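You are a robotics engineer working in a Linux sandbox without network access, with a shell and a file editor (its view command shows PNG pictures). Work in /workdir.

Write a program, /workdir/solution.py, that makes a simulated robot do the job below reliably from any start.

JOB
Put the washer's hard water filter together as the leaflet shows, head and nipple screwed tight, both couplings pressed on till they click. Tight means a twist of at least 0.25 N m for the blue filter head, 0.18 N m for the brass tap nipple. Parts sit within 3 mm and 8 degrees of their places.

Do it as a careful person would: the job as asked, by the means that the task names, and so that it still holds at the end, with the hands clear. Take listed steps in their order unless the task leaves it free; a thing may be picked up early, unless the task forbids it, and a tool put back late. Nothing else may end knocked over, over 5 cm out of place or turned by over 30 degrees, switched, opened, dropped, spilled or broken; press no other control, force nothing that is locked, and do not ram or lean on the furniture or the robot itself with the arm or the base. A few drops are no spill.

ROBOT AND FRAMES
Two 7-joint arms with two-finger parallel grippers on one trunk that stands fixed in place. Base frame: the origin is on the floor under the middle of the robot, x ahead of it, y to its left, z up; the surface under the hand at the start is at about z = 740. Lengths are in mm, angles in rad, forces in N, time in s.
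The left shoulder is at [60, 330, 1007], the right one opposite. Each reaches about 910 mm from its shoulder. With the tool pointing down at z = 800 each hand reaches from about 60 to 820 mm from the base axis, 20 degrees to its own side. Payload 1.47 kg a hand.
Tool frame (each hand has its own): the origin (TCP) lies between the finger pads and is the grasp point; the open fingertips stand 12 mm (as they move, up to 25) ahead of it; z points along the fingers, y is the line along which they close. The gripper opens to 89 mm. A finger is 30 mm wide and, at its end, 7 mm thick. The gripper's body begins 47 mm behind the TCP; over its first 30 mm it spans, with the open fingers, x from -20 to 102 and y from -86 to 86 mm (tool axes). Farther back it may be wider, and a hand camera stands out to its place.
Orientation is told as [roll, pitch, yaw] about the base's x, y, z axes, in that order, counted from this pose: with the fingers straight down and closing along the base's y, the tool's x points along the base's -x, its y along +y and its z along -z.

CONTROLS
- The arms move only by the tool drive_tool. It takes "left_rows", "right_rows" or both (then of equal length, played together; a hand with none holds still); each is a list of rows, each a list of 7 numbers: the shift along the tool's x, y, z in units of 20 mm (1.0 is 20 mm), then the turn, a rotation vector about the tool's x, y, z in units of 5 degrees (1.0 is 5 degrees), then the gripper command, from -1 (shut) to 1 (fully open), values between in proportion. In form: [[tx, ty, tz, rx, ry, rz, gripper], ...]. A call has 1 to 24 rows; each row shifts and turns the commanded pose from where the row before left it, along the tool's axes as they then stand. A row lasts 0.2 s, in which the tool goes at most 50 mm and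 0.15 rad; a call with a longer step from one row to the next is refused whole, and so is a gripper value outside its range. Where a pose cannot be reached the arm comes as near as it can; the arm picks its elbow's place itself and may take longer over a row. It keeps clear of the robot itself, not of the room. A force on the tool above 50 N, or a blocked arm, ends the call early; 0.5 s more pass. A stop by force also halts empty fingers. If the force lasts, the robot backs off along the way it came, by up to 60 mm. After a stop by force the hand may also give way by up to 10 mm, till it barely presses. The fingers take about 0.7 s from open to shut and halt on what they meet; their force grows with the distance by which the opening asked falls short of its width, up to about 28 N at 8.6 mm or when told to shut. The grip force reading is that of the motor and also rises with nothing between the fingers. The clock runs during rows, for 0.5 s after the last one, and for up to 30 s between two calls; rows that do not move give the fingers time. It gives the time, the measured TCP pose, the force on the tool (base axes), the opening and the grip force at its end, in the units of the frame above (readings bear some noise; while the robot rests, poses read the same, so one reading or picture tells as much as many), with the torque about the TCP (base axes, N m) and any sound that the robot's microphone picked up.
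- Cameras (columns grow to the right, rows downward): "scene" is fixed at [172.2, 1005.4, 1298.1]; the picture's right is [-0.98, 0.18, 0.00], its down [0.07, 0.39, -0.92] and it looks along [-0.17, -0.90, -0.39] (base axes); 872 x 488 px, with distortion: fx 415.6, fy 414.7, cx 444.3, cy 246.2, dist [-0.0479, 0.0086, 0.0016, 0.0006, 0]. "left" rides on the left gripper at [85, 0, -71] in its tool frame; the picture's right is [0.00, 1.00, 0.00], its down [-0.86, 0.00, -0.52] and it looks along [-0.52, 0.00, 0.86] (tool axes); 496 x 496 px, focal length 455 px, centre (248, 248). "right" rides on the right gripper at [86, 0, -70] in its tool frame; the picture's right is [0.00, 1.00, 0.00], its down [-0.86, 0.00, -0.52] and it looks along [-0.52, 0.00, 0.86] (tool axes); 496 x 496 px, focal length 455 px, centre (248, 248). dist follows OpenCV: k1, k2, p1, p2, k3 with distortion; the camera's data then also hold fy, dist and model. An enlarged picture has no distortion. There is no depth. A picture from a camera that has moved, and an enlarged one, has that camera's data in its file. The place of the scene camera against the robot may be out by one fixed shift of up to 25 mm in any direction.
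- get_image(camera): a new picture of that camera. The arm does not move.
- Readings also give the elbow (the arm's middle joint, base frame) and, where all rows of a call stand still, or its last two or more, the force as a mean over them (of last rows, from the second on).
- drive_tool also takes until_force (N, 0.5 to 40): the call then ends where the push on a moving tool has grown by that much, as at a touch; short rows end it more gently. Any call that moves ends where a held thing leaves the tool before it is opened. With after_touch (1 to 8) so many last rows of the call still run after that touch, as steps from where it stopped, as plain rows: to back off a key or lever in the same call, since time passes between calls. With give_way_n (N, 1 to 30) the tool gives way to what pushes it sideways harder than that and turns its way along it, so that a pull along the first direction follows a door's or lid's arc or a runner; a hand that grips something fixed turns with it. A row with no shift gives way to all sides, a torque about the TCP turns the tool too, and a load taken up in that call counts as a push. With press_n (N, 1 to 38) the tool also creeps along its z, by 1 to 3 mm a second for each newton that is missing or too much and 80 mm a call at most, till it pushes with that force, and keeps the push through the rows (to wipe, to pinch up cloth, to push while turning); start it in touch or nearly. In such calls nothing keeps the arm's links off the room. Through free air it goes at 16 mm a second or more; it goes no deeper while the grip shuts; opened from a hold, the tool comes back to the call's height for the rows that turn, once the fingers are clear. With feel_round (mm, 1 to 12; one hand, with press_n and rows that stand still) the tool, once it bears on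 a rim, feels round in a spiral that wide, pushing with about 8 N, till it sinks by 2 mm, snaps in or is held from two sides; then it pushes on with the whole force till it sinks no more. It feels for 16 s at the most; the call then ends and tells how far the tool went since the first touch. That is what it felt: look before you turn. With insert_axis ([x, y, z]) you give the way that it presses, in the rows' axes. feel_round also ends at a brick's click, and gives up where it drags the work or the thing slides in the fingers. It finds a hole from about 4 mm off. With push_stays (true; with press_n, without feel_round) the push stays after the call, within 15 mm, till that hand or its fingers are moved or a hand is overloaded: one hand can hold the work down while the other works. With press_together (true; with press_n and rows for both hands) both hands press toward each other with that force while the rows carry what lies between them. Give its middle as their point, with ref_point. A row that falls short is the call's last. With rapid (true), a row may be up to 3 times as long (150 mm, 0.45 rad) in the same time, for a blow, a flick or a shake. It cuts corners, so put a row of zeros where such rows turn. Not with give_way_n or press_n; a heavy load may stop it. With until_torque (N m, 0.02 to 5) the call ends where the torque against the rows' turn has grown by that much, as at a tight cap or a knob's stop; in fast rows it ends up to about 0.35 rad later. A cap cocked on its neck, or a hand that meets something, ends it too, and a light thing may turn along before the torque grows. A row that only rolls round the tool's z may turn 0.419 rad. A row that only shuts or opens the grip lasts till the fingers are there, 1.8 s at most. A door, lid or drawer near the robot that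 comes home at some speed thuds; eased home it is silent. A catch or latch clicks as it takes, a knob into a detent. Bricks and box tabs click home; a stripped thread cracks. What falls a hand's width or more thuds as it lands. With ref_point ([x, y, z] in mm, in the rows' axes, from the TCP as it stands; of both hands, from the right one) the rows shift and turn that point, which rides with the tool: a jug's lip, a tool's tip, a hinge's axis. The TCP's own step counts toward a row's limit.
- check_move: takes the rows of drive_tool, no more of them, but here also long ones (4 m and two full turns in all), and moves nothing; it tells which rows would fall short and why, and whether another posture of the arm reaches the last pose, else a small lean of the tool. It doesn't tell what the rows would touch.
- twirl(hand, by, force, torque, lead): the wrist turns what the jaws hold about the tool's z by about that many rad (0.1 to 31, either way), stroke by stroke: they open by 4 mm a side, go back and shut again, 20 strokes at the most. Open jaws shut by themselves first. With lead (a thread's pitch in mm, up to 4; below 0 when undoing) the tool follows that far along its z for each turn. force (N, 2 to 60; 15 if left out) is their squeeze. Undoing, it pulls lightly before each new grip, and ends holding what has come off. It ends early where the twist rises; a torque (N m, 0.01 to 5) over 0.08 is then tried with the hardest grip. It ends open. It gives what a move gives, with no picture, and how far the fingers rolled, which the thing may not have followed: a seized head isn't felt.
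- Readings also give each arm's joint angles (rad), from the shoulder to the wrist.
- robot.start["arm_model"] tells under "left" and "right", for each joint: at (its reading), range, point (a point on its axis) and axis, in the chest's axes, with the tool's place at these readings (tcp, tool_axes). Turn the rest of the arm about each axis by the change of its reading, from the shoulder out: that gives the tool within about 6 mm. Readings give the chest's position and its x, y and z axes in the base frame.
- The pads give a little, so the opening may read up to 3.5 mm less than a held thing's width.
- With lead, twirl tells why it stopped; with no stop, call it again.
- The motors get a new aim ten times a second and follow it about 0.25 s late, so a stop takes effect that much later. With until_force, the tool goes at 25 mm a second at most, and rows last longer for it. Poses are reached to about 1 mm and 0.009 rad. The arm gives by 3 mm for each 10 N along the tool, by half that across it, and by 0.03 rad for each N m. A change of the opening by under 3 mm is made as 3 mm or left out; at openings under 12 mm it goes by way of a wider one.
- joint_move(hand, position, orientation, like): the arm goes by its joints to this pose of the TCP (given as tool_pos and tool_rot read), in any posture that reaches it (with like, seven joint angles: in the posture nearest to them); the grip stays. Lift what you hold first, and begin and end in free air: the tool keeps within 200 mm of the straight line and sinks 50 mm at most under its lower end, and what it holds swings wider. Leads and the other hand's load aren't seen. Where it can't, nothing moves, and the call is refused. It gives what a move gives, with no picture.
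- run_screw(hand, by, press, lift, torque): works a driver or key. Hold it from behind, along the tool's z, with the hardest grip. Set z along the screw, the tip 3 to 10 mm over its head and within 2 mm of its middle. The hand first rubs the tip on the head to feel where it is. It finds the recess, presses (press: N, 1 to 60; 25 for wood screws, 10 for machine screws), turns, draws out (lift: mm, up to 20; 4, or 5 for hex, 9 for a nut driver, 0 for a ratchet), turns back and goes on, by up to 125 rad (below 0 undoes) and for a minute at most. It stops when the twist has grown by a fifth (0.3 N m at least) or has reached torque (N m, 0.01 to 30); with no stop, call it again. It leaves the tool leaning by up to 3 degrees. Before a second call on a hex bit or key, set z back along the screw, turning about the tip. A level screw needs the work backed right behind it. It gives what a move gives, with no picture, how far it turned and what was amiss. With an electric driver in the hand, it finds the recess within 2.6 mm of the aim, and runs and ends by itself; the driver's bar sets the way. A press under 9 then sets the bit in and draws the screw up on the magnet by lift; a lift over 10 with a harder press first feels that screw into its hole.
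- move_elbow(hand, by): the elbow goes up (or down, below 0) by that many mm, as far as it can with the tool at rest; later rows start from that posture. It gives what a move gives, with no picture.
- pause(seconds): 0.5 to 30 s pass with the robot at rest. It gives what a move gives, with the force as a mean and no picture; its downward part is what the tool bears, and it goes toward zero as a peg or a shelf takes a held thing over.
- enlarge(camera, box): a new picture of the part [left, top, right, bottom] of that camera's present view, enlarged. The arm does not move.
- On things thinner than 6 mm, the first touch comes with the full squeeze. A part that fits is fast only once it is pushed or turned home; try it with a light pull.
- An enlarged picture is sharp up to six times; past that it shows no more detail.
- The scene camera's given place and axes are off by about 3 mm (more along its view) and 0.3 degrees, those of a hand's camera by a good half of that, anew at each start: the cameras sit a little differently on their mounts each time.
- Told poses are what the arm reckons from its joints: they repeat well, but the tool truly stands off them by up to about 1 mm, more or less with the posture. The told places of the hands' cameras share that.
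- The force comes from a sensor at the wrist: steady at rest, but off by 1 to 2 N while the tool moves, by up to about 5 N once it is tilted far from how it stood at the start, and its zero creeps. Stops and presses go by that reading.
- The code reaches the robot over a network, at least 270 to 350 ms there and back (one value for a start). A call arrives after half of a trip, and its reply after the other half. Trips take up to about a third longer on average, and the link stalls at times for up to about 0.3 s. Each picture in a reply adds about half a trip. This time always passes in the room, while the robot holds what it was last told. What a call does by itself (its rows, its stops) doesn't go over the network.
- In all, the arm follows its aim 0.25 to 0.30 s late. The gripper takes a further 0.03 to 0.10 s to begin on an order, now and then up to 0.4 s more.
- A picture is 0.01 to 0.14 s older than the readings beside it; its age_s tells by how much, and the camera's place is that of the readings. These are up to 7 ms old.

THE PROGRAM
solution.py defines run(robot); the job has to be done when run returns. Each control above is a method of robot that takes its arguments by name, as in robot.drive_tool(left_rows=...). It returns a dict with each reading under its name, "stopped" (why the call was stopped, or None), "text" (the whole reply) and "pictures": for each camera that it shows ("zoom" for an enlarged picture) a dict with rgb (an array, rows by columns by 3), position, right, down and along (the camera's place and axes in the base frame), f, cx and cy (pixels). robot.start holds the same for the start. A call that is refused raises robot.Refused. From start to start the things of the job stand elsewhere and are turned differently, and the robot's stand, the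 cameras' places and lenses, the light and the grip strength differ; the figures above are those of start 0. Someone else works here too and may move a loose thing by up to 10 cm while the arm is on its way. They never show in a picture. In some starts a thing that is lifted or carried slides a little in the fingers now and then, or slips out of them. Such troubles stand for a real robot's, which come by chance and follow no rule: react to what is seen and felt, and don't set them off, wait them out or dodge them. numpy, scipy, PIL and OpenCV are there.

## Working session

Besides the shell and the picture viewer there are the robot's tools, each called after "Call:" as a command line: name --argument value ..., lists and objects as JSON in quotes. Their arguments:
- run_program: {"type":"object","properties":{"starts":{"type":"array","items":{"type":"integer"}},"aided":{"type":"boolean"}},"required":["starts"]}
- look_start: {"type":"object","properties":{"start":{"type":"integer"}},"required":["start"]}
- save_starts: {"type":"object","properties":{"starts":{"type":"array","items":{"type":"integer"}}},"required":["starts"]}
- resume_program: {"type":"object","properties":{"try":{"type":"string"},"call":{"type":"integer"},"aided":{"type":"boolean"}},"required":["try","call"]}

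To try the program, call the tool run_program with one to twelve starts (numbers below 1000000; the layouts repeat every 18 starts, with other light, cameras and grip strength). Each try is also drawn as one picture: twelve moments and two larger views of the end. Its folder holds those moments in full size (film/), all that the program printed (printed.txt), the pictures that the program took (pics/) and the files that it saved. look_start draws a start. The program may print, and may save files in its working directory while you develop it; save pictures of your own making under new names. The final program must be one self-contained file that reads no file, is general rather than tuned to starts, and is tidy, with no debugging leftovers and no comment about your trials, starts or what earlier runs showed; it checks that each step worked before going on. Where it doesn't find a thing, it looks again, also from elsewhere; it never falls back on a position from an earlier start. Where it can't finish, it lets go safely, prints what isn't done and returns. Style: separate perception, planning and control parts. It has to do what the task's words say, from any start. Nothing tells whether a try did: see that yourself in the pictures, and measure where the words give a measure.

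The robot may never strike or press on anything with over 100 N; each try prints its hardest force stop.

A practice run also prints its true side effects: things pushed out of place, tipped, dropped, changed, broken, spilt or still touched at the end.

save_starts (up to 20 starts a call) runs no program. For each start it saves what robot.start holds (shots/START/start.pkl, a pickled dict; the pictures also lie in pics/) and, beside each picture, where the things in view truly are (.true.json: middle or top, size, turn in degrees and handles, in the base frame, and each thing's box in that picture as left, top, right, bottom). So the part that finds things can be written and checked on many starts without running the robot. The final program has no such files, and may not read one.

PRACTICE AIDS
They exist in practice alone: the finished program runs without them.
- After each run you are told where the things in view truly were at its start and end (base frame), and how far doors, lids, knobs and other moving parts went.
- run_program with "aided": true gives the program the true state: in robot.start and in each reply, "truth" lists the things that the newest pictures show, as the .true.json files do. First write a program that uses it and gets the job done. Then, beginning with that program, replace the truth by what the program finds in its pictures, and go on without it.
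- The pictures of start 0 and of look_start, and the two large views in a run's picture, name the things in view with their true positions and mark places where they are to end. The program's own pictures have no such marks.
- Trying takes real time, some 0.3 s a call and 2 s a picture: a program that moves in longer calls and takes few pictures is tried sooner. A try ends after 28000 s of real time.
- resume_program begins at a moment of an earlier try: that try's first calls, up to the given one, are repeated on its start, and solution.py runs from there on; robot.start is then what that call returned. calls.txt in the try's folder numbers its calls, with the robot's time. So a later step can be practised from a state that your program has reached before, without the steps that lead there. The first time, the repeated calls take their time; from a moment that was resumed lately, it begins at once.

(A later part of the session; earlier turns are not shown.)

```bash
cd /workdir && wc -l src/* && cat src/4_control.py | sed -n 1,420p
```

```text
   127 src/0_head.py
   269 src/1_parts.py
   465 src/2_perception.py
   504 src/3_planning.py
   570 src/4_control.py
   132 src/5_job.py
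  2067 total
# =====================================================================================
# Control
# =====================================================================================

FULLY_OPEN = 89.0
TOUCH = 3.5  # N
NUDGE = 12.0  # N
PRESS = 38.0  # N


class Refusal(Trouble):
    """The robot would not make a move."""


class Link:
    """The line to the robot; it keeps the newest readings."""

    def __init__(self, robot):
        self.robot, self.reading = robot, robot.start

    def call(self, control, **arguments):
        try:
            reply = getattr(self.robot, control)(**arguments)
        except self.robot.Refused as refusal:
            raise Refusal(f"{control} was refused: {refusal}") from None
        if "left_tool_pos" in reply:
            self.reading = reply
        return reply


class Hand:
    """One arm with its gripper and camera. `aim` is the commanded pose, `load` what it holds."""

    def __init__(self, link, side):
        self.link, self.side = link, side
        start = link.reading
        self.arm = Arm(start["arm_model"][side], Pose(np.array(start["chest position"], float), np.transpose(start["chest axes"])))
        self.lens = Lens(start["pictures"][side], self.pose)
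        self.aim, self.asked = self.pose, min(self.opening, FULLY_OPEN)
        self.load = None
        self.steadying = False

    def _read(self, name):
        return np.array(self.link.reading[f"{self.side}_{name}"], float)

    @property
    def pose(self):
        return Pose(self._read("tool_pos"), Rotation.from_euler("xyz", self._read("tool_rot")).as_matrix() @ TOOL_DOWN)

    @property
    def opening(self):
        return float(self._read("opening"))

    @property
    def joints(self):
        return self._read("joint angles")

    @property
    def load_height(self):
        return float((self.pose @ self.load.pose).p[2] - TABLE)

    def view(self, focus, radius=None, past_load=True):
        """A picture: the whole view, or an enlargement of a ball round the focus."""
        if radius is None:
            picture = self.link.call("get_image", camera=self.side)["pictures"][self.side]
        else:
            box = self.lens.box_round(self.pose, focus, radius)
            picture = self.link.call("enlarge", camera=self.side, box=box)["pictures"]["zoom"]
        if self.lens.cast is None:
            self.lens.learn_cast(picture)
        view = View(picture, self.lens, self.opening, focus)
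        if self.load and past_load:
            view.cover((view.tool @ self.load.pose).apply(outline_points(self.load.part)), 1.5)
        return view

    @property
    def slack(self):
        """Whether the fingers have closed in where they held something; the ring is too soft to tell."""
        return self.load.part is not RING and self.opening < self.asked + 1.5

    def _check_load(self):
        if self.load and self.slack:
            raise Trouble(f"the {self.load.part.name} has slipped")

    def follow(self, poses, **guards):
        """Go through the poses, one row each; return the robot's replies."""
        replies = []
        for first in range(0, len(poses), 24):
            batch = poses[first:first + 24]
            steps = [start.inverse() @ end for start, end in zip([self.aim, *batch], batch)]
            rows = [[*map(float, step.p / 20), *map(float, turn_between(np.eye(3), step.R) / (5 * DEG)),
                     float(2 * self.asked / FULLY_OPEN - 1)] for step in steps]
            replies.append(self.link.call("drive_tool", **{f"{self.side}_rows": rows}, **guards))
            strayed = np.linalg.norm(self.pose.p - batch[-1].p) > 3 and "until_force" not in guards
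            self.aim = self.pose if replies[-1]["stopped"] or strayed else batch[-1]
            self._check_load()
            if replies[-1]["stopped"]:
                break
        return replies

    @staticmethod
    def line(start, goal, step):
        rotation = turn_between(start.R, goal.R)
        count = int(max(np.linalg.norm(goal.p - start.p) / step, np.linalg.norm(rotation) / 0.14)) + 1
        return [Pose(start.p + k * (goal.p - start.p), turn(k * rotation) @ start.R) for k in np.arange(1, count + 1) / count]

    def slide(self, goal, step=20.0):
        """Go straight to the goal, through free air."""
        stopped = self.follow(self.line(self.aim, goal, step))[-1]["stopped"]
        if stopped:
            raise Trouble(stopped)

    def feel(self, goal, slow=10.0, force=TOUCH):
        """Go straight toward the goal, the last stretch slowly; tell whether something was touched."""
        way = goal.p - self.aim.p
        brink = goal.shifted(-unit(way) * slow)
        quick = self.line(self.aim, brink, 10.0) if np.linalg.norm(way) > slow + 2 else []
        poses = quick + (self.line(brink if quick else self.aim, goal, 1.3) if slow or not quick else [])
        return bool(self.follow(poses, until_force=force)[-1]["stopped"])

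    def trim(self, goal):
        """Go to the goal and take up what the arm falls short of it by; tell whether the way was free."""
        if self.feel(goal, 0.0, 6.0):
            return False
        short = goal.p - self.pose.p
        if np.linalg.norm(short[:2]) > 0.25:
            self.slide(self.aim.shifted(short))
        return True

    def swing(self, goal, angles):
        """Go to the goal by the joints."""
        reply = self.link.call("joint_move", hand=self.side, position=goal.p.tolist(), like=angles.tolist(),
                               orientation=Rotation.from_matrix(goal.R @ TOOL_DOWN).as_euler("xyz").tolist())
        self.aim = self.pose if reply["stopped"] else goal
        self._check_load()
        if reply["stopped"]:
            raise Trouble(reply["stopped"])

    def twirl(self, twist, pitch):
        """Screw down what stands between the fingers, by a good turn; tell whether it is tight."""
        reply = self.link.call("twirl", hand=self.side, by=8.0, force=20, torque=twist, lead=pitch)
        self.aim, self.asked = self.pose, min(self.opening, FULLY_OPEN)
        return "rose to the torque" in reply["text"]

    def open_to(self, width):
        if abs(width - self.asked) > 1:
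            self.asked = float(np.clip(width, 0, FULLY_OPEN))
            self.follow([self.aim])

    def close_on(self, width):
        """Squeeze something this wide; tell whether it is there."""
        self.open_to(max(width - 11, 4.5))
        return max(width - 4.5, self.asked + 1.5) < self.opening < width + 3.5

    def pinch(self, width):
        """Close so lightly on something this wide that it keeps its shape."""
        self.open_to(width + 5)
        self.open_to(width - 1.4 + self.asked - self.opening)

    def let_go(self, width):
        self.load = None
        self.open_to(width)


class Mover:
    """Takes the hands about the room."""

    def __init__(self, planner):
        self.planner, self.hands = planner, planner.hands

    def _go(self, hand, goal):
        if np.linalg.norm(goal.p - hand.pose.p) < 2 and np.linalg.norm(turn_between(hand.pose.R, goal.R)) < 0.03:
            return
        for route in islice(self.planner.routes(hand, goal), 6):
            try:
                for pose, angles in route:
                    hand.swing(pose, angles)
                return
            except Refusal:
                continue
        self.planner.dead_ends.append((hand, goal))
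        raise NoWay(f"no clear way for the {hand.side} hand")

    def park(self, hand):
        self._go(hand, hand.arm.parking)

    def travel(self, hand, goal):
        """Take a hand to the goal, with the other one out of the way unless it is needed."""
        other = next(h for h in self.hands if h is not hand)
        if not other.steadying:
            try:
                self.park(other)
            except NoWay:
                self.park(hand)
                self.park(other)
        self._go(hand, goal)


class Scout:
    """Points the cameras at things and keeps the world up to date with what they show."""

    SURVEY = ((500, 130, 185), (480, -130, 175), (440, -410, 150), (660, -300, 165))

    def __init__(self, world, mover):
        self.world, self.mover, self.hands = world, mover, mover.hands
        self.sides = cycle((70 * DEG, 100 * DEG, 50 * DEG))

    def _take_up(self, hands, target, distance, slope, heading):
        """Bring one of the hands to where its camera looks at the target."""
        hand, pose = self.mover.planner.viewpoint(hands, target, distance, slope, heading)
        if not hand.load:
            hand.open_to(FULLY_OPEN)
        self.mover.travel(hand, pose)
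        return hand

    def _view_from(self, target, distance, slope, heading):
        hand = self._take_up(self.hands[:1] if target[1] > 60 else self.hands[1:], target, distance, slope, heading)
        return hand, hand.view(target)

    def _recognise(self, hand, view, wanted):
        """Look closely at each spot that might be a wanted part, and keep the best sighting of each."""
        things = self.world.things
        if BOWL in things and BOWL not in wanted:
            view.cover(things[BOWL].pose.apply(np.vstack([outline_points(FLANGE) + UP * z for z in (BASE_HEIGHT, PORT_TOP)])))

        def vacant(place):
            taken = (thing.middle for thing in things.values() if thing.match > 0.62 or thing.part not in wanted)
            return self.world.room.holds(place) and all(level_distance(place, other) > 28 for other in taken)

        guesses = sorted((guess for part in wanted for guess in detect(view, part, vacant)), key=BY_MATCH, reverse=True)
        visited = []
        for guess in guesses:
            needed = things[guess.part].match - 0.1 if guess.part in things else 0.3
            if guess.match < needed or not vacant(guess.middle) or any(level_distance(guess.middle, v) < 20 for v in visited):
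                continue
            visited.append(guess.middle)
            best = identify(hand.view(guess.middle, 95 if guess.part is BOWL else 48), guess)
            if best.part in wanted and best.match > (things[best.part].match if best.part in things else GOOD_MATCH):
                things[best.part] = best

    def survey(self):
        """Look over the whole table."""
        for x, y, heading in self.SURVEY:
            hand, view = self._view_from(np.array([x, y, TABLE]), 560, 66 * DEG, heading * DEG)
            self.world.room.add(view)
            self._recognise(hand, view, [BOWL] + [step.part for step in LEAFLET])
        if not self.world.things:
            raise Trouble("none of the parts is to be seen")
        self.world.room.measure(self.world.things.values())

    def search(self, part):
        """Look for a part whose place isn't known, where it was and then everywhere; tell whether it is found."""
        lookouts = [(self.world.last_seen[part], 400, 70, 180)] if part in self.world.last_seen else []
        lookouts += [((x, y), 560, 66, heading) for x, y, heading in self.SURVEY]
        lookouts += [((x, y), 430, 60, 180 - np.sign(y) * 60) for x in (380, 620) for y in (-380, -130, 130)]
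        for place, distance, slope, heading in lookouts:
            if part in self.world.things:
                break
            try:
                self._recognise(*self._view_from(at_height(place, TABLE), distance, slope * DEG, heading * DEG), [part])
            except Trouble:
                continue
        return part in self.world.things

    def locate(self, part):
        if not self.search(part):
            raise Trouble(f"the {part.name} is nowhere to be seen")
        return self.world.things[part]

    def confirm(self, hand, part):
        """Look at a part from where the hand is; it has to be about where it was."""
        thing = self.world.things[part]
        focus, radius = (thing.pose.apply([15, 0, 35]), 85) if part is BOWL else (thing.middle, part.shape.radius + 28)
        seen = recheck(hand.view(focus, radius), thing)
        if seen.match < (0.28 if level_distance(seen.middle, thing.middle) < 5 else GOOD_MATCH):
            self.world.forget(part)
            raise Trouble(f"the {part.name} is not where it was")
        self.world.things[part] = seen
        return seen

    def sight_landmark(self, hand, part=None):
        """Measure where the seat for this part is, and put the bowl there."""
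        for again in (False, True):
            if again or part is GREY_COUPLING:
                self.confirm(hand, BOWL)
            landmark = self.world.landmark(part)
            view = hand.view(landmark.middle, landmark.part.shape.radius + 14)
            seen = fit_landmark(view, landmark)
            if seen.match > 0.42:
                bowl = self.world.things[BOWL]
                self.world.things[BOWL] = replace(bowl, pose=bowl.pose.shifted(at_height(seen.pose.p - landmark.pose.p, 0)))
                return view, seen
        raise Hidden(f"the {landmark.part.name} does not show clearly")

    def sight_load(self, hand):
        """Measure how the held part sits between the fingers."""
        held = Thing(hand.load.part, hand.pose @ hand.load.pose)
        seen = fit_in_hand(hand.view(held.middle, held.part.shape.radius + 20, past_load=False), hand.load)
        if seen.match < POOR_MATCH:
            raise Trouble(f"the {held.part.name} does not show clearly in the hand")
        hand.load = seen

    def calibrate(self, hand):
        """Learn how the hand's camera truly sits, from opposite views of the top of the filter."""
        if hand.lens.calibrated:
            return
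        landmark = self.world.landmark()
        top = landmark.pose.p + UP * (landmark.part.shape.height + 16)
        hand.open_to(FULLY_OPEN)
        sightings = []
        for pose in self.mover.planner.opposite_views(hand, top):
            self.mover.travel(hand, pose)
            if not sightings:
                self.confirm(hand, BOWL)
            view, seen = self.sight_landmark(hand)
            sightings.append((view, seen.middle))
        hand.lens.calibrate(sightings)
        if not hand.lens.calibrated:
            raise Trouble("the views of the bowl do not agree")

    def _nearest_hand(self, point):
        return min(self.hands, key=lambda hand: np.linalg.norm(hand.pose.p - point))

    def peer_in(self, step):
        """Look into a part's hollow from above; tell whether the part shows, and whether it sticks out."""
        self.locate(BOWL)
        mouth = self.world.seat(step.part, step.mouth).pose.p
        hand = self._nearest_hand(mouth)
        self._take_up([hand], mouth, 190, 62 * DEG, heading_of(hand.pose.R[:, 0]))
        try:
            self.sight_landmark(hand)
        except Hidden:
            return True, True
        home, mouth = (self.world.seat(step.part, height) for height in (step.home, step.mouth))
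        view = hand.view((home.middle + mouth.pose.p) / 2, (step.mouth - step.home) / 3 + 25)
        on_rim = step.part is WASHER and paint_share(view, mouth.pose.apply(Solid.around(13.0, 0.0, HEADINGS)), RED) > 0.14
        return on_rim or (shows_ribs if step.part is STRAINER else shows_paint)(view, home), on_rim

    def inspect(self, step):
        """The part as it sits on its seat, seen from the side; each look is from another side than the last."""
        bowl = self.locate(BOWL)
        seat = self.world.seat(step.part, (step.home + step.mouth) / 2)
        hand = self._nearest_hand(seat.middle)
        self._take_up([hand], (seat.middle + bowl.middle) / 2, 260, 35 * DEG, bowl.heading + next(self.sides))
        if level_distance(self.confirm(hand, BOWL).pose.p, bowl.pose.p) > 6 or step.part is not GREY_COUPLING:
            seat = self.world.seat(step.part, (step.home + step.mouth) / 2)
        view = hand.view(seat.middle, (step.mouth - step.home + step.part.shape.height) / 3 + step.part.shape.radius + 8)
        seen = fit_height(view, seat, step.home - 3, step.mouth + 4)
        return max(seen, fit_caught(view, seat), key=BY_MATCH) if step.part is RING else seen


class Worker:
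    """Handles the parts: takes, sets down, seats, screws and presses them."""

    SEARCH = ((0, 0), (-1.2, 0), (0, 1.1), (0, -1.1), (1.2, 0), (0, 0), (-2.4, 0), (-1.2, 1.4), (-1.2, -1.4), (2.4, 0))

    def __init__(self, world, mover, scout):
        self.world, self.mover, self.scout, self.planner = world, mover, scout, mover.planner
        self.left, self.right = mover.hands

    @staticmethod
    def _close_in(hand, pose, width, part):
        """From the standoff, come in along the fingers and grip."""
        hand.slide(backed_off(pose, STANDOFF - 15))
        if hand.feel(pose, 5.0, 5.0) and np.linalg.norm(hand.pose.p - pose.p) > 2:
            raise Trouble(f"the fingers met something on their way to the {part.name}")
        if part is RING:
            hand.pinch(width)
        elif not hand.close_on(width):
            raise Trouble(f"the fingers missed the {part.name}")

    def take(self, grasp):
        """Make the grasp, after a close look, and lift the thing a little."""
        hand, part = grasp.hand, grasp.load.part
        believed = self.world.things[part]
        hand.open_to(min(hand.asked, grasp.opening))
        self.mover.travel(hand, backed_off(grasp.pose))
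        hand.open_to(grasp.opening)
        seen = self.scout.confirm(hand, part)
        swivel = wrap(seen.heading - believed.heading)
        if np.linalg.norm(seen.middle - believed.middle) > 9 or max(abs(swivel), abs(seen.tilt - believed.tilt)) > 10 * DEG:
            raise Replan
        correction = Pose(at_height(seen.middle, believed.middle[2]), tilted(swivel)) @ Pose(-believed.middle, np.eye(3))
        pose = correction @ grasp.pose
        self._close_in(hand, pose, grasp.width, part)
        if part is RING and seen.pose.p[2] > TABLE + REST_HEIGHT / 2 and self.world.rest is None:
            self.world.rest = seen.middle
        short = hand.pose.inverse().apply(pose.p) * [1, 0, 1]
        hand.load = replace(grasp.load, pose=grasp.load.pose.shifted(short))
        if part is not BOWL:
            self.world.forget(part)
        hand.slide(hand.aim.shifted(UP * 28), 10.0)

    def set_down(self, hand, goal):
        pose = goal.pose @ hand.load.pose.inverse()
        self.mover.travel(hand, pose.shifted(UP * 28))
        hand.feel(pose.shifted(-UP * 6), 12.0)
        part, width = hand.load.part, hand.opening
        self.world.things[part] = goal if goal.tilt > 30 * DEG or part is BOWL else resting(part, goal.pose.p, 0.0, 0.0)
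        hand.let_go(width + 18)
        hand.slide(backed_off(hand.aim), 12.0)

    def move(self, grasp, goals_for):
        """Take a thing and set it down at the best of the goals."""
        self.take(grasp)
        if grasp.load.part is not BOWL:
            self.scout.sight_load(grasp.hand)
        self.set_down(grasp.hand, self.planner.landing(grasp.hand, goals_for))

    def _line_up(self, hand, step):
        """Wait over the seat, measure seat and load, and give the pose that puts one on the other."""
        for _ in range(3):
            poses, costs = self.planner.seatings(hand, step, hand.load, hand.opening)
            costs += [0.3 * np.linalg.norm(turn_between(hand.pose.R, pose.R)) for pose in poses]
            self.mover.travel(hand, cheapest(poses, costs, f"fit the {step.part.name}").shifted(HOVER * UP))
            self.scout.sight_landmark(hand, step.part)
            self.scout.sight_load(hand)
            axis = hand.pose.R @ hand.load.pose.z
            if angle_between(axis, UP) < 8 * DEG:
                axes = turn(np.cross(axis, UP) / np.sinc(angle_between(axis, UP) / np.pi)) @ hand.pose.R
```

```bash
cd /workdir && cat src/4_control.py | sed -n 420,600p; cat src/5_job.py; cat /tmp/x1.py
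```

```text
                axes = turn(np.cross(axis, UP) / np.sinc(angle_between(axis, UP) / np.pi)) @ hand.pose.R
                return Pose(self.world.seat(step.part, step.mouth).pose.p - axes @ hand.load.pose.p, axes)
        raise Trouble(f"the {step.part.name} does not hang straight")

    def _lower_in(self, hand, step):
        """Lower the held part into its seat, trying places round about if it meets the rim."""
        depth = step.mouth - step.lodged
        for offset in self.SEARCH:
            mouth = self._line_up(hand, step)
            if hand.trim(mouth.shifted(mouth.R[:, :2] @ offset + 5 * UP)):
                hand.feel(hand.aim.shifted(-UP * (5 + depth + 2)), 99.0, NUDGE if step.drops_in or step.clicks else TOUCH)
            if hand.load_height < step.lodged + min(0.6 * depth, 2.5):
                return
            hand.slide(hand.aim.shifted(UP * (HOVER + step.mouth - hand.load_height)))
        raise Trouble(f"the {step.part.name} does not go into its seat")

    def _slip_on(self, hand, step):
        """Lower the ring onto the neck, in small circles till it is past the rim."""
        mouth = self._line_up(hand, step)
        if not hand.trim(mouth.shifted(4 * UP)):
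            raise Trouble("the sealing ring met something over the neck")
        top = hand.aim.shifted(-4 * UP)
        circles = [top.shifted(1.3 * min(k / 4, 1) * level(k * np.pi / 5) - UP * (0.5 + 0.25 * k)) for k in range(22)]
        hand.follow(hand.line(hand.aim, top, 2.0) + circles, until_force=NUDGE)
        hand.feel(top.shifted(-UP * (step.mouth - step.lodged)), 99.0, 6.0)

    def _press_home(self, hand, step):
        """Press the held coupling down till it clicks; the arm gives, so it aims below the seat."""
        goal = hand.aim.shifted(-UP * (hand.load_height - step.home + 17))
        for _ in range(3):
            replies = hand.follow(hand.line(hand.aim, goal, 1.2), until_force=PRESS)
            if any(sound in reply["text"] for reply in replies for sound in ("click", "snap")):
                self.world.fast.add(step.part)
            if step.part in self.world.fast or not replies[-1]["stopped"]:
                break
        hand.slide(hand.pose)

    @staticmethod
    def _leave(hand):
        hand.let_go(hand.opening + 12)
        hand.slide(backed_off(hand.aim), 12.0)

    def seat(self, hand, step):
        """Put the held part on its seat, press it home if it is a coupling, and let go."""
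        if step.part is RING:
            self._slip_on(hand, step)
        else:
            self._lower_in(hand, step)
        if step.clicks:
            self._press_home(hand, step)
        elif step.drops_in:
            hand.slide(hand.pose.shifted(0.4 * UP))
        self.world.fitted[step.part] = step.lodged if step.pitch else step.home
        self._leave(hand)

    def _take_on_seat(self, grasp):
        hand = grasp.hand
        hand.open_to(grasp.opening - 6)
        self.mover.travel(hand, backed_off(grasp.pose))
        self._close_in(hand, grasp.pose, grasp.width, grasp.load.part)
        hand.load = grasp.load
        return hand

    def press_again(self, step, seen):
        """Take hold of a coupling on its seat and press it home."""
        hand = self._take_on_seat(self.planner.grasp_on_seat(step, seen))
        self._press_home(hand, step)
        self._leave(hand)

    def take_off(self, step, seen):
        """Lift a part that sits askew off its seat and set it down on the table."""
        hand = self._take_on_seat(self.planner.grasp_on_seat(step, seen))
        del self.world.fitted[step.part]
        self.world.fast.discard(step.part)
        hand.slide(hand.aim.shifted(UP * 45), 5.0)
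        self.set_down(hand, self.planner.put_aside(hand))

    def tamp(self, step):
        """With the fingertips, push a part that sticks out of its hollow down to the rim."""
        opening = 13.0
        hand, pose = self.planner.fingertips_at(self.world.seat(step.part, step.mouth + 1).pose.p, opening)
        hand.open_to(opening)
        self.mover.travel(hand, backed_off(pose))
        hand.feel(pose, 30.0, NUDGE)
        hand.slide(backed_off(hand.aim), 12.0)

    def steady_bowl(self):
        """Pinch the base with the left hand."""
        hand = self.left
        pose = self.planner.hold_pose(self.world.things[BOWL].pose)
        if not np.isfinite(self.planner.rate_landings(hand, [pose], HOLD_OPENING, [BOWL])[0]):
            raise Trouble("no way to hold the base")
        hand.open_to(HOLD_OPENING)
        self.mover.travel(hand, backed_off(pose))
        self._close_in(hand, self.planner.hold_pose(self.scout.confirm(hand, BOWL).pose), 2 * BASE_HALF_WIDTH, BOWL)
        hand.steadying = True

    def free_bowl(self):
        self.left.open_to(HOLD_OPENING)
        self.left.steadying = False
        self.left.slide(backed_off(self.left.aim), 12.0)

    def screw(self, step):
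        """With the base held, turn the part down its thread till it is tight."""
        hand, part = self.right, step.part

        def grip_point(height):
            return self.world.seat(part, height + part.tips + finger_reach(part.width)).pose.p

        self.steady_bowl()
        height = self.world.fitted[part]
        hand.open_to(part.width + 12)
        start = self.planner.screwing_grip(hand, grip_point(height))
        self.mover.travel(hand, backed_off(start))
        self.scout.sight_landmark(hand)
        self._close_in(hand, Pose(grip_point(height), start.R), part.width, part)
        for _ in range(6):
            if hand.twirl(step.twist, step.pitch):
                self.world.fast.add(part)
                break
            height = max(height - step.pitch * 8.0 / (2 * np.pi), step.home)
            hand.slide(Pose(grip_point(height), tool_axes(heading_of(hand.pose.R[:, 0]))))
        self.world.fitted[part] = step.home
        hand.open_to(part.width + 12)
        hand.slide(backed_off(hand.aim), 12.0)
        self.mover.park(hand)
        self.free_bowl()

    def make_safe(self):
        """After a mishap: get the hands away from things, and put down what they hold."""
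        for hand in (self.right, self.left):
            if hand.load:
                load, slack, hand.load = hand.load, hand.slack, None
                self.world.last_seen[load.part] = hand.pose.p
                if slack:
                    hand.open_to(0)
                if hand.opening > 3:
                    hand.load = load
                elif load.part is BOWL:
                    self.world.forget(BOWL)
            elif hand.asked < hand.opening - 1.5:
                hand.open_to(hand.opening + 12)
            hand.steadying = False
            if hand.pose.p[2] < TABLE + 220:
                hand.feel(backed_off(hand.aim, 55), 0.0, 15.0)
        for hand in (self.right, self.left):
            if hand.load:
                self.scout.locate(BOWL)
                self.set_down(hand, self.planner.put_aside(hand))


# =====================================================================================
# The job
# =====================================================================================


class Job:
    """Works through the leaflet, checking each step and trying it again if need be."""

    TRIES = 9

    def __init__(self, robot):
        link = Link(robot)
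        self.world = World()
        self.planner = Planner(self.world, (Hand(link, "left"), Hand(link, "right")))
        self.mover = Mover(self.planner)
        self.scout = Scout(self.world, self.mover)
        self.worker = Worker(self.world, self.mover, self.scout)
        self.done = []

    def persist(self, action, *arguments):
        """Do something, making things safe and starting it anew after each mishap."""
        tries = 0.0
        while tries < self.TRIES:
            try:
                return action(*arguments)
            except Replan:
                tries += 0.3
            except Trouble as trouble:
                tries += 1.0
                print(f"Trying again: {trouble}.")
                self.tidy(self.worker.make_safe)
        raise Trouble("too many tries")

    @staticmethod
    def tidy(action, *arguments):
        try:
            action(*arguments)
        except Trouble as trouble:
            print(f"While clearing up: {trouble}.")

    def station_bowl(self):
        """See to it that the bowl stands where both hands can work on it."""
        bowl = self.scout.locate(BOWL)
        moved = self.world.station is None or level_distance(bowl.pose.p, self.world.station) > 15
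        if moved and NIPPLE not in self.world.fast:
            move = self.planner.move_to_station()
            if move:
                self.worker.move(*move)
            self.world.station = self.world.things[BOWL].pose.p

    def fetch(self, step):
        """Get the part into a hand, upright; stand it up or shift it first if it needs that."""
        for _ in range(4):
            thing = self.scout.locate(step.part)
            grasp = self.planner.grasp_to_fit(thing, step) if thing.tilt < 30 * DEG else None
            if grasp:
                self.scout.calibrate(grasp.hand)
                self.worker.take(grasp)
                return grasp.hand
            self.worker.move(*self.planner.prepare(thing))
        raise Trouble(f"the {step.part.name} does not stay upright")

    def missing(self, part):
        """A part is not on its seat: take note of it and have the step done anew."""
        del self.world.fitted[part]
        raise Trouble(f"the {part.name} is not on its seat")

    def settle_in(self, step):
        """See to it that a part which drops into a hollow has done so."""
        for _ in range(4):
            shows, sticks_out = self.scout.peer_in(step)
            if not shows and self.scout.search(step.part):
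                self.missing(step.part)
            if not sticks_out:
                return
            self.worker.tamp(step)
        raise Trouble(f"the {step.part.name} does not drop in")

    def work_home(self, step):
        """Screw or press a part on its seat till it is fast and is seen to be home."""
        part = step.part
        for turns in range(4):
            seen = self.scout.inspect(step)
            if seen.match < FAIR_MATCH:
                self.missing(part)
            height = self.world.fitted[part] = max(seen.pose.p[2] - TABLE, step.home)
            if height < step.home + 3 + step.clicks and seen.tilt < 8 * DEG and (part is RING or part in self.world.fast):
                return
            if part is RING or (step.pitch and turns and height > step.lodged - 2):
                self.worker.take_off(step, seen)
                raise Trouble(f"the {part.name} sat askew")
            if step.pitch:
                self.station_bowl()
                self.worker.screw(step)
            else:
                self.worker.press_again(step, seen)
        raise Trouble(f"the {part.name} does not go home")

    def fit(self, step):
        """One step of the leaflet: put the part on its seat, work it home and see that it is."""
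        part = step.part
        self.scout.locate(BOWL)
        if part not in self.world.fitted and not self.scout.search(part):
            if step.drops_in and not self.scout.peer_in(step)[0]:
                raise Trouble(f"the {part.name} is nowhere to be seen")
            self.world.fitted[part] = step.lodged  # it may have fallen onto its seat
        if part not in self.world.fitted:
            self.station_bowl()
            self.scout.calibrate(self.worker.right)
            self.worker.seat(self.fetch(step), step)
        if step.drops_in:
            self.settle_in(step)
        else:
            self.work_home(step)
        self.world.fitted[part] = step.home

    def run(self):
        try:
            self.persist(self.scout.survey)
            for step in LEAFLET[len(self.done):]:
                self.persist(self.fit, step)
                self.done.append(step)
        except Trouble as trouble:
            print(f"Giving up: {trouble}.")
        for hand in self.planner.hands:
            self.tidy(self.mover.park, hand)
        undone = [step.part.name for step in LEAFLET if step not in self.done]
        print(f"Not fitted: {', '.join(undone)}." if undone else "The filter is put together.")


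def run(robot):
    Job(robot).run()
def _EXP(job):
    for h in job.planner.hands:
        place, heading = ((260, 530, 1080), -50) if h.side=="left" else ((280, -365, 1080), 80)
        h.arm.parking = Pose(np.array(place, float), tool_axes(heading * DEG)); h.arm.parked = h.arm.solve([h.arm.parking])[0]
    job.scout.sides=cycle((70 * DEG, 100 * DEG, 50 * DEG))
    step=LEAFLET[4]
    for k,off in enumerate(([0,0],[1.5,0],[0,1.5],[-1.2,-1.2],[0,3.5])):
        lu=Worker._line_up
        def line_up(self,hand,step,lu=lu):
            m=lu(self,hand,step); return m.shifted(m.R[:,:2]@np.array(off,float))
        Worker._line_up=line_up
        _log("OFFSET",off)
        job.worker.seat(job.fetch(step),step); Worker._line_up=lu
        seen=job.scout.inspect(step)
        if seen.match<FAIR_MATCH: del job.world.fitted[RING]; continue
        if seen.tilt<8*DEG: seen=replace(seen,pose=seen.pose.shifted(UP*.5))
        job.worker.take_off(step,seen)
```

```bash
cd /workdir && ls runs/026_start32 runs/026_start32/pics runs/026_start32/film; python3 dev/show.py 026_start32 1 2 3; cat dev/show.py | head -40
```

```text
runs/026_start32:
calls.txt
film
film.png
fits.pkl
log.txt
pics
printed.txt
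solution.py

runs/026_start32/film:
00_274s.png
01_274s.png
02_274s.png
03_289s.png
04_289s.png
05_289s.png
06_289s.png
07_289s.png
08_289s.png
09_293s.png
10_293s.png
11_293s.png

runs/026_start32/pics:
174_zoom.json
174_zoom.png
177_zoom.json
177_zoom.png
185_zoom.json
185_zoom.png
186_zoom.json
186_zoom.png
"""show.py run pics... [-s size] [-c cols] [-n no overlay]"""
import pickle,argparse,os
exec(open('/workdir/dev/pt.py').read())
PARTS={p.name:p for p in list(globals().values()) if isinstance(p,Part)}
def picfiles(run): return [None]+[f for f in sorted(glob.glob(f'{run}/pics/*.png')) if not os.path.basename(f).startswith('000_')]
def unflat(t): return Thing(PARTS[t[0]],Pose(t[1],t[2]),t[3])
def fits(run): return pickle.load(open(run+'/fits.pkl','rb'))['fits']
def review(run,rec,files=None):
    L=Lens.__new__(Lens); L.mount=Pose(*rec['mount']); L.cast=rec['cast']; L.error=rec['error']; L.calibrated=rec['calibrated']
    v=View(load((files or picfiles(run))[rec['pic']]),L,rec['opening'],rec['focus'])
    for pts,m in rec['covers']: v.cover(pts,m)
    return v
def world(v,rec,key='out'):
    t=unflat(rec[key]); return Thing(t.part,v.tool@t.pose,t.match) if rec['fn']=='fit_in_hand' else t
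def sheet(ims,cols,size,labels=None):
    rows=(len(ims)+cols-1)//cols; S=np.zeros((rows*size,cols*size,3),np.uint8)
    for i,im in enumerate(ims):
        im=cv2.resize(im,(size,size),interpolation=cv2.INTER_AREA)
        if labels: cv2.putText(im,labels[i],(3,13),0,.45,(255,255,0),1)
        S[i//cols*size:][:size,i%cols*size:][:,:size]=im
    Image.fromarray(S).save('/tmp/a.png')
if __name__=='__main__':
    a=argparse.ArgumentParser(); a.add_argument('run'); a.add_argument('p',nargs='+'); a.add_argument('-s',type=int,default=400); a.add_argument('-c',type=int,default=4); a.add_argument('-n',action='store_true'); a=a.parse_args()
    ims=[];labs=[]; run=a.run
    for p in a.p:
        if not p.isdigit(): run=p; continue
        run=glob.glob(f'/workdir/runs/{run}')[0] if not run.startswith('/') else run
        F=picfiles(run); r=[r for r in fits(run) if r['pic']==int(p)]
        if r:
            v=review(run,r[-1],F); ims.append(overlay(v,[] if a.n else [world(v,r[-1])])); labs.append(f"p{p} {r[-1]['out'][0]} {r[-1]['out'][3]:.2f}")
        else: ims.append(load(F[int(p)])['rgb']); labs.append(f'p{p}')
    sheet(ims,min(a.c,len(ims)),a.s,labs)
```

View /tmp/a.png

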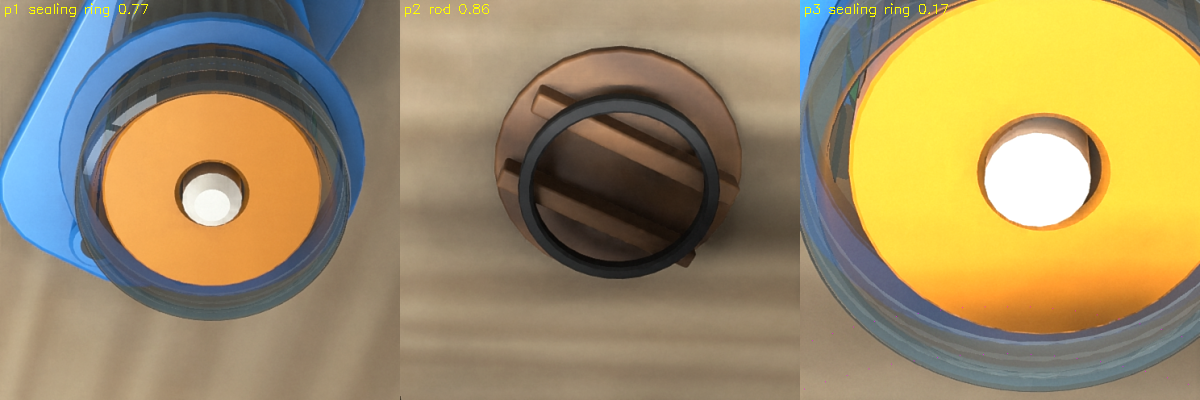

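View /workdir/runs/026_start32/film.png

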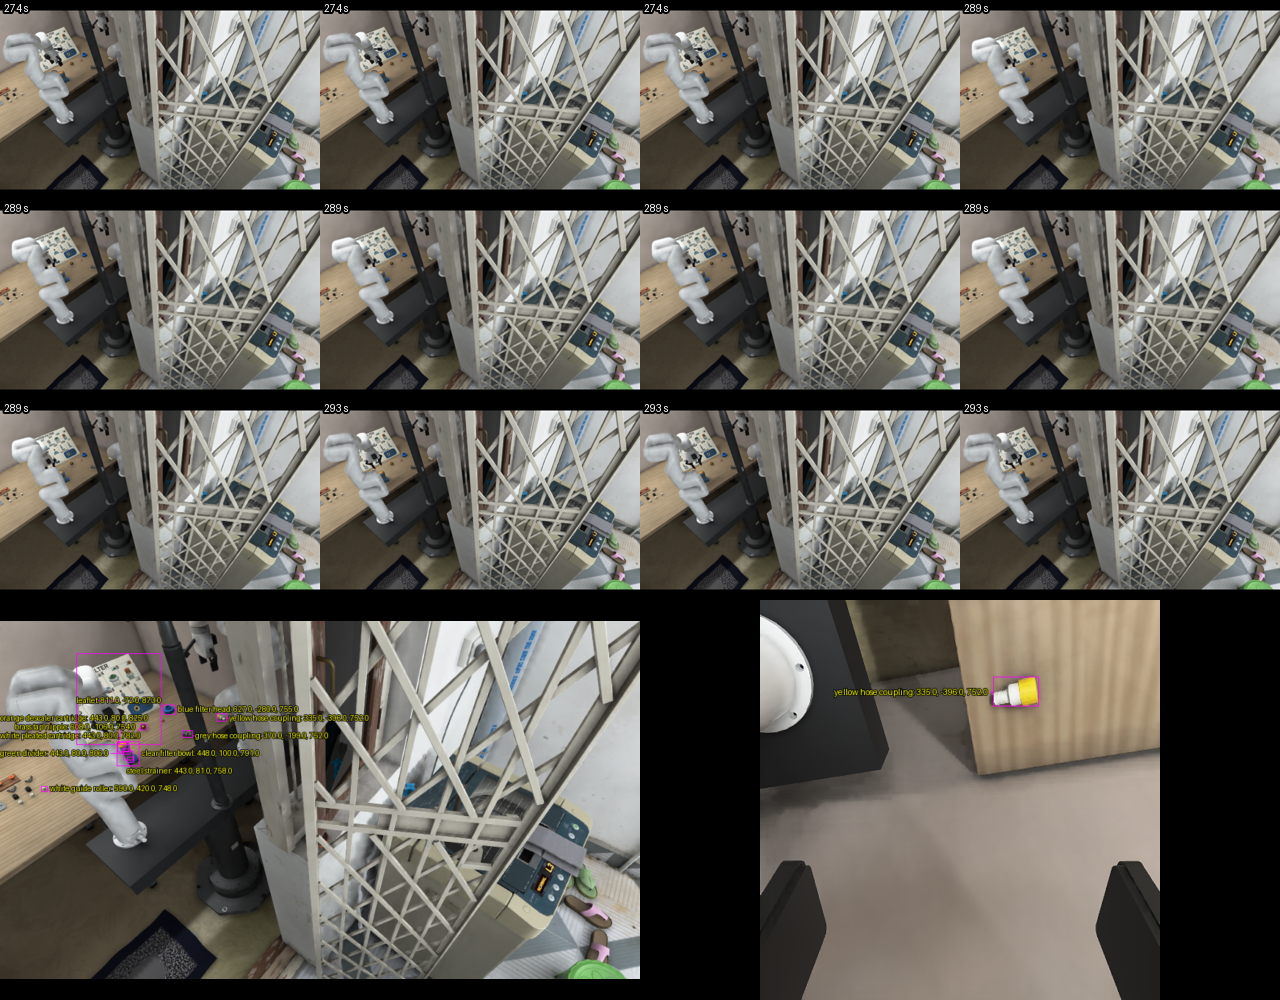

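```bash
cd /workdir && cat runs/025_start32/log.txt | cut -c1-200 | head -60; cat runs/025_start32/printed.txt | head -40; tail -30 runs/025_start32/solution.py | cut -c1-220; python3 dev/show.py 026_start32 4 -n -s 600
```

```text
 142  276.1     L rows1 g73 [444.6, 75.4, 935.1] h-75 l3 F [0.2, -0.1, 0.2] T [0.01, 0.03, 0.0] o 72.8 
 143  278.5     L joint [628.6, 89.4, 850.1] h-0 l0 dq0.00 F [0.2, -0.1, -0.1] T [0.03, 0.03, 0.0] o 72.8 
 144  278.5   recheck p1 sealing ring m0.77 at [628.9  87.2 755.5] tilt 0.0 h0 moved [ 0.2 -2.  -0. ] err [-1.1  1.2  0.5] true tilt 0
 145  283.6     L rows11 g73 f5 [628.6, 87.2, 775.8] h-0 l0 F [0.1, -0.1, 0.4] T [0.03, 0.02, 0.0] o 72.8 
 146  285.0     L rows1 g60 [628.6, 87.2, 775.7] h-0 l0 F [0.1, 0.0, 0.4] T [0.0, 0.01, 0.01] o 60.0 
 146  285.0 grip 0.1
 148  287.2     L rows1 g56 [628.6, 87.2, 775.8] h-0 l0 F [0.0, 0.1, 0.4] T [0.0, 0.0, 0.01] o 56.0 
 148  287.2 grip 0.1
 150  289.4     L rows1 g53 [628.6, 87.2, 775.9] h-0 l0 F [0.1, -0.1, 0.5] T [0.02, 0.02, 0.01] o 53.1 
 150  289.4 grip 0.6
 152  291.6     L rows1 g50 [628.8, 87.0, 775.8] h-0 l0 F [-0.2, 0.3, 1.5] T [-0.02, 0.02, -0.01] o 50.9 
 152  291.6 grip 1.1
 154  294.0     L rows1 g47 [628.7, 86.8, 776.2] h-0 l0 F [0.1, -0.2, 1.1] T [0.02, 0.01, 0.01] o 47.2 
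 154  294.0 grip 0.6
 156  295.9     L rows1 g44 [629.0, 86.7, 776.9] h-0 l0 F [0.1, 0.1, 2.9] T [0.03, 0.04, 0.0] o 43.2 
 156  295.9 grip 2.0
 158  298.1     L rows4 g44 [628.8, 86.9, 805.4] h-0 l0 F [0.1, 0.1, 0.1] T [-0.01, 0.02, 0.0] o 42.4 
 159  298.1 END 4 cpu 2
def paint_share(v, p, k):
    r = _ps(v, p, k); _log(f"  paint p{v.rec['pic']} {PAINTS[k]} {r:.2f}"); return r
_BLOB = None; _EXP = None
def run(robot):
    if _BLOB:
        job = _loads(_BLOB, robot); globals()["_RESUMED"] = 1; Scout.survey = lambda self: None; _S["n"] = _N0
    else: job = _MAKE(robot) if "_MAKE" in globals() else Job(robot)
    job.TRIES = _TRIES; _S["job"] = None
    try:
        if _EXP: _EXP(job)
        else:
            _S["job"] = job
            job.run()
    except Exception:
        _log("CRASH", _tb.format_exc()); print(_tb.format_exc()[-900:])
    r = job.world.room
    _log("END", len(job.done), f"cpu {_tm.process_time():.0f}")
    _pk.dump(dict(fits=_S["fits"], room=(r.near, r.wall, r.back, r.clutter)), open("fits.pkl", "wb"))
_TRIES = 3
_BLOB = "eJztWHlYE9cWD5CwKCqKVYQq0H4KbrjQKlXgThBeWCKQsFpRTEIgCSGBLCzFBRFEcKhWRxQtAkWpoOBrrXUDJnV71lJFfYqiWCwoIAgitipPyruTSXADmr7ve1/9w/ljzpx77nJ+5557f/dOCnXb44kU9YMaeEu5GGvqWmwVZo/SEqQycQSG0kLUUltMlUmlMRhKZROivy6PLxbLMcF
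def _EXP(job):
    hand=job.worker.left; t=job.world.things[RING]
    hand.open_to(73)
    axes=tool_axes(0.0); pose=fingers_at(t.pose.p+0.5*UP,axes,55)
    job.mover.travel(hand,backed_off(pose))
    t=job.scout.confirm(hand,RING); pose=fingers_at(t.pose.p+0.7*UP,axes,55)
    hand.feel(pose,5.0,5.0)
    for w in (60,56,53,50,47,44):
        hand.open_to(w); _log("grip",hand.link.reading["left_gripper_force"]); hand.view(t.middle,45)
    hand.slide(hand.aim.shifted(UP*30),10.); hand.view(t.middle+30*UP,45)
```

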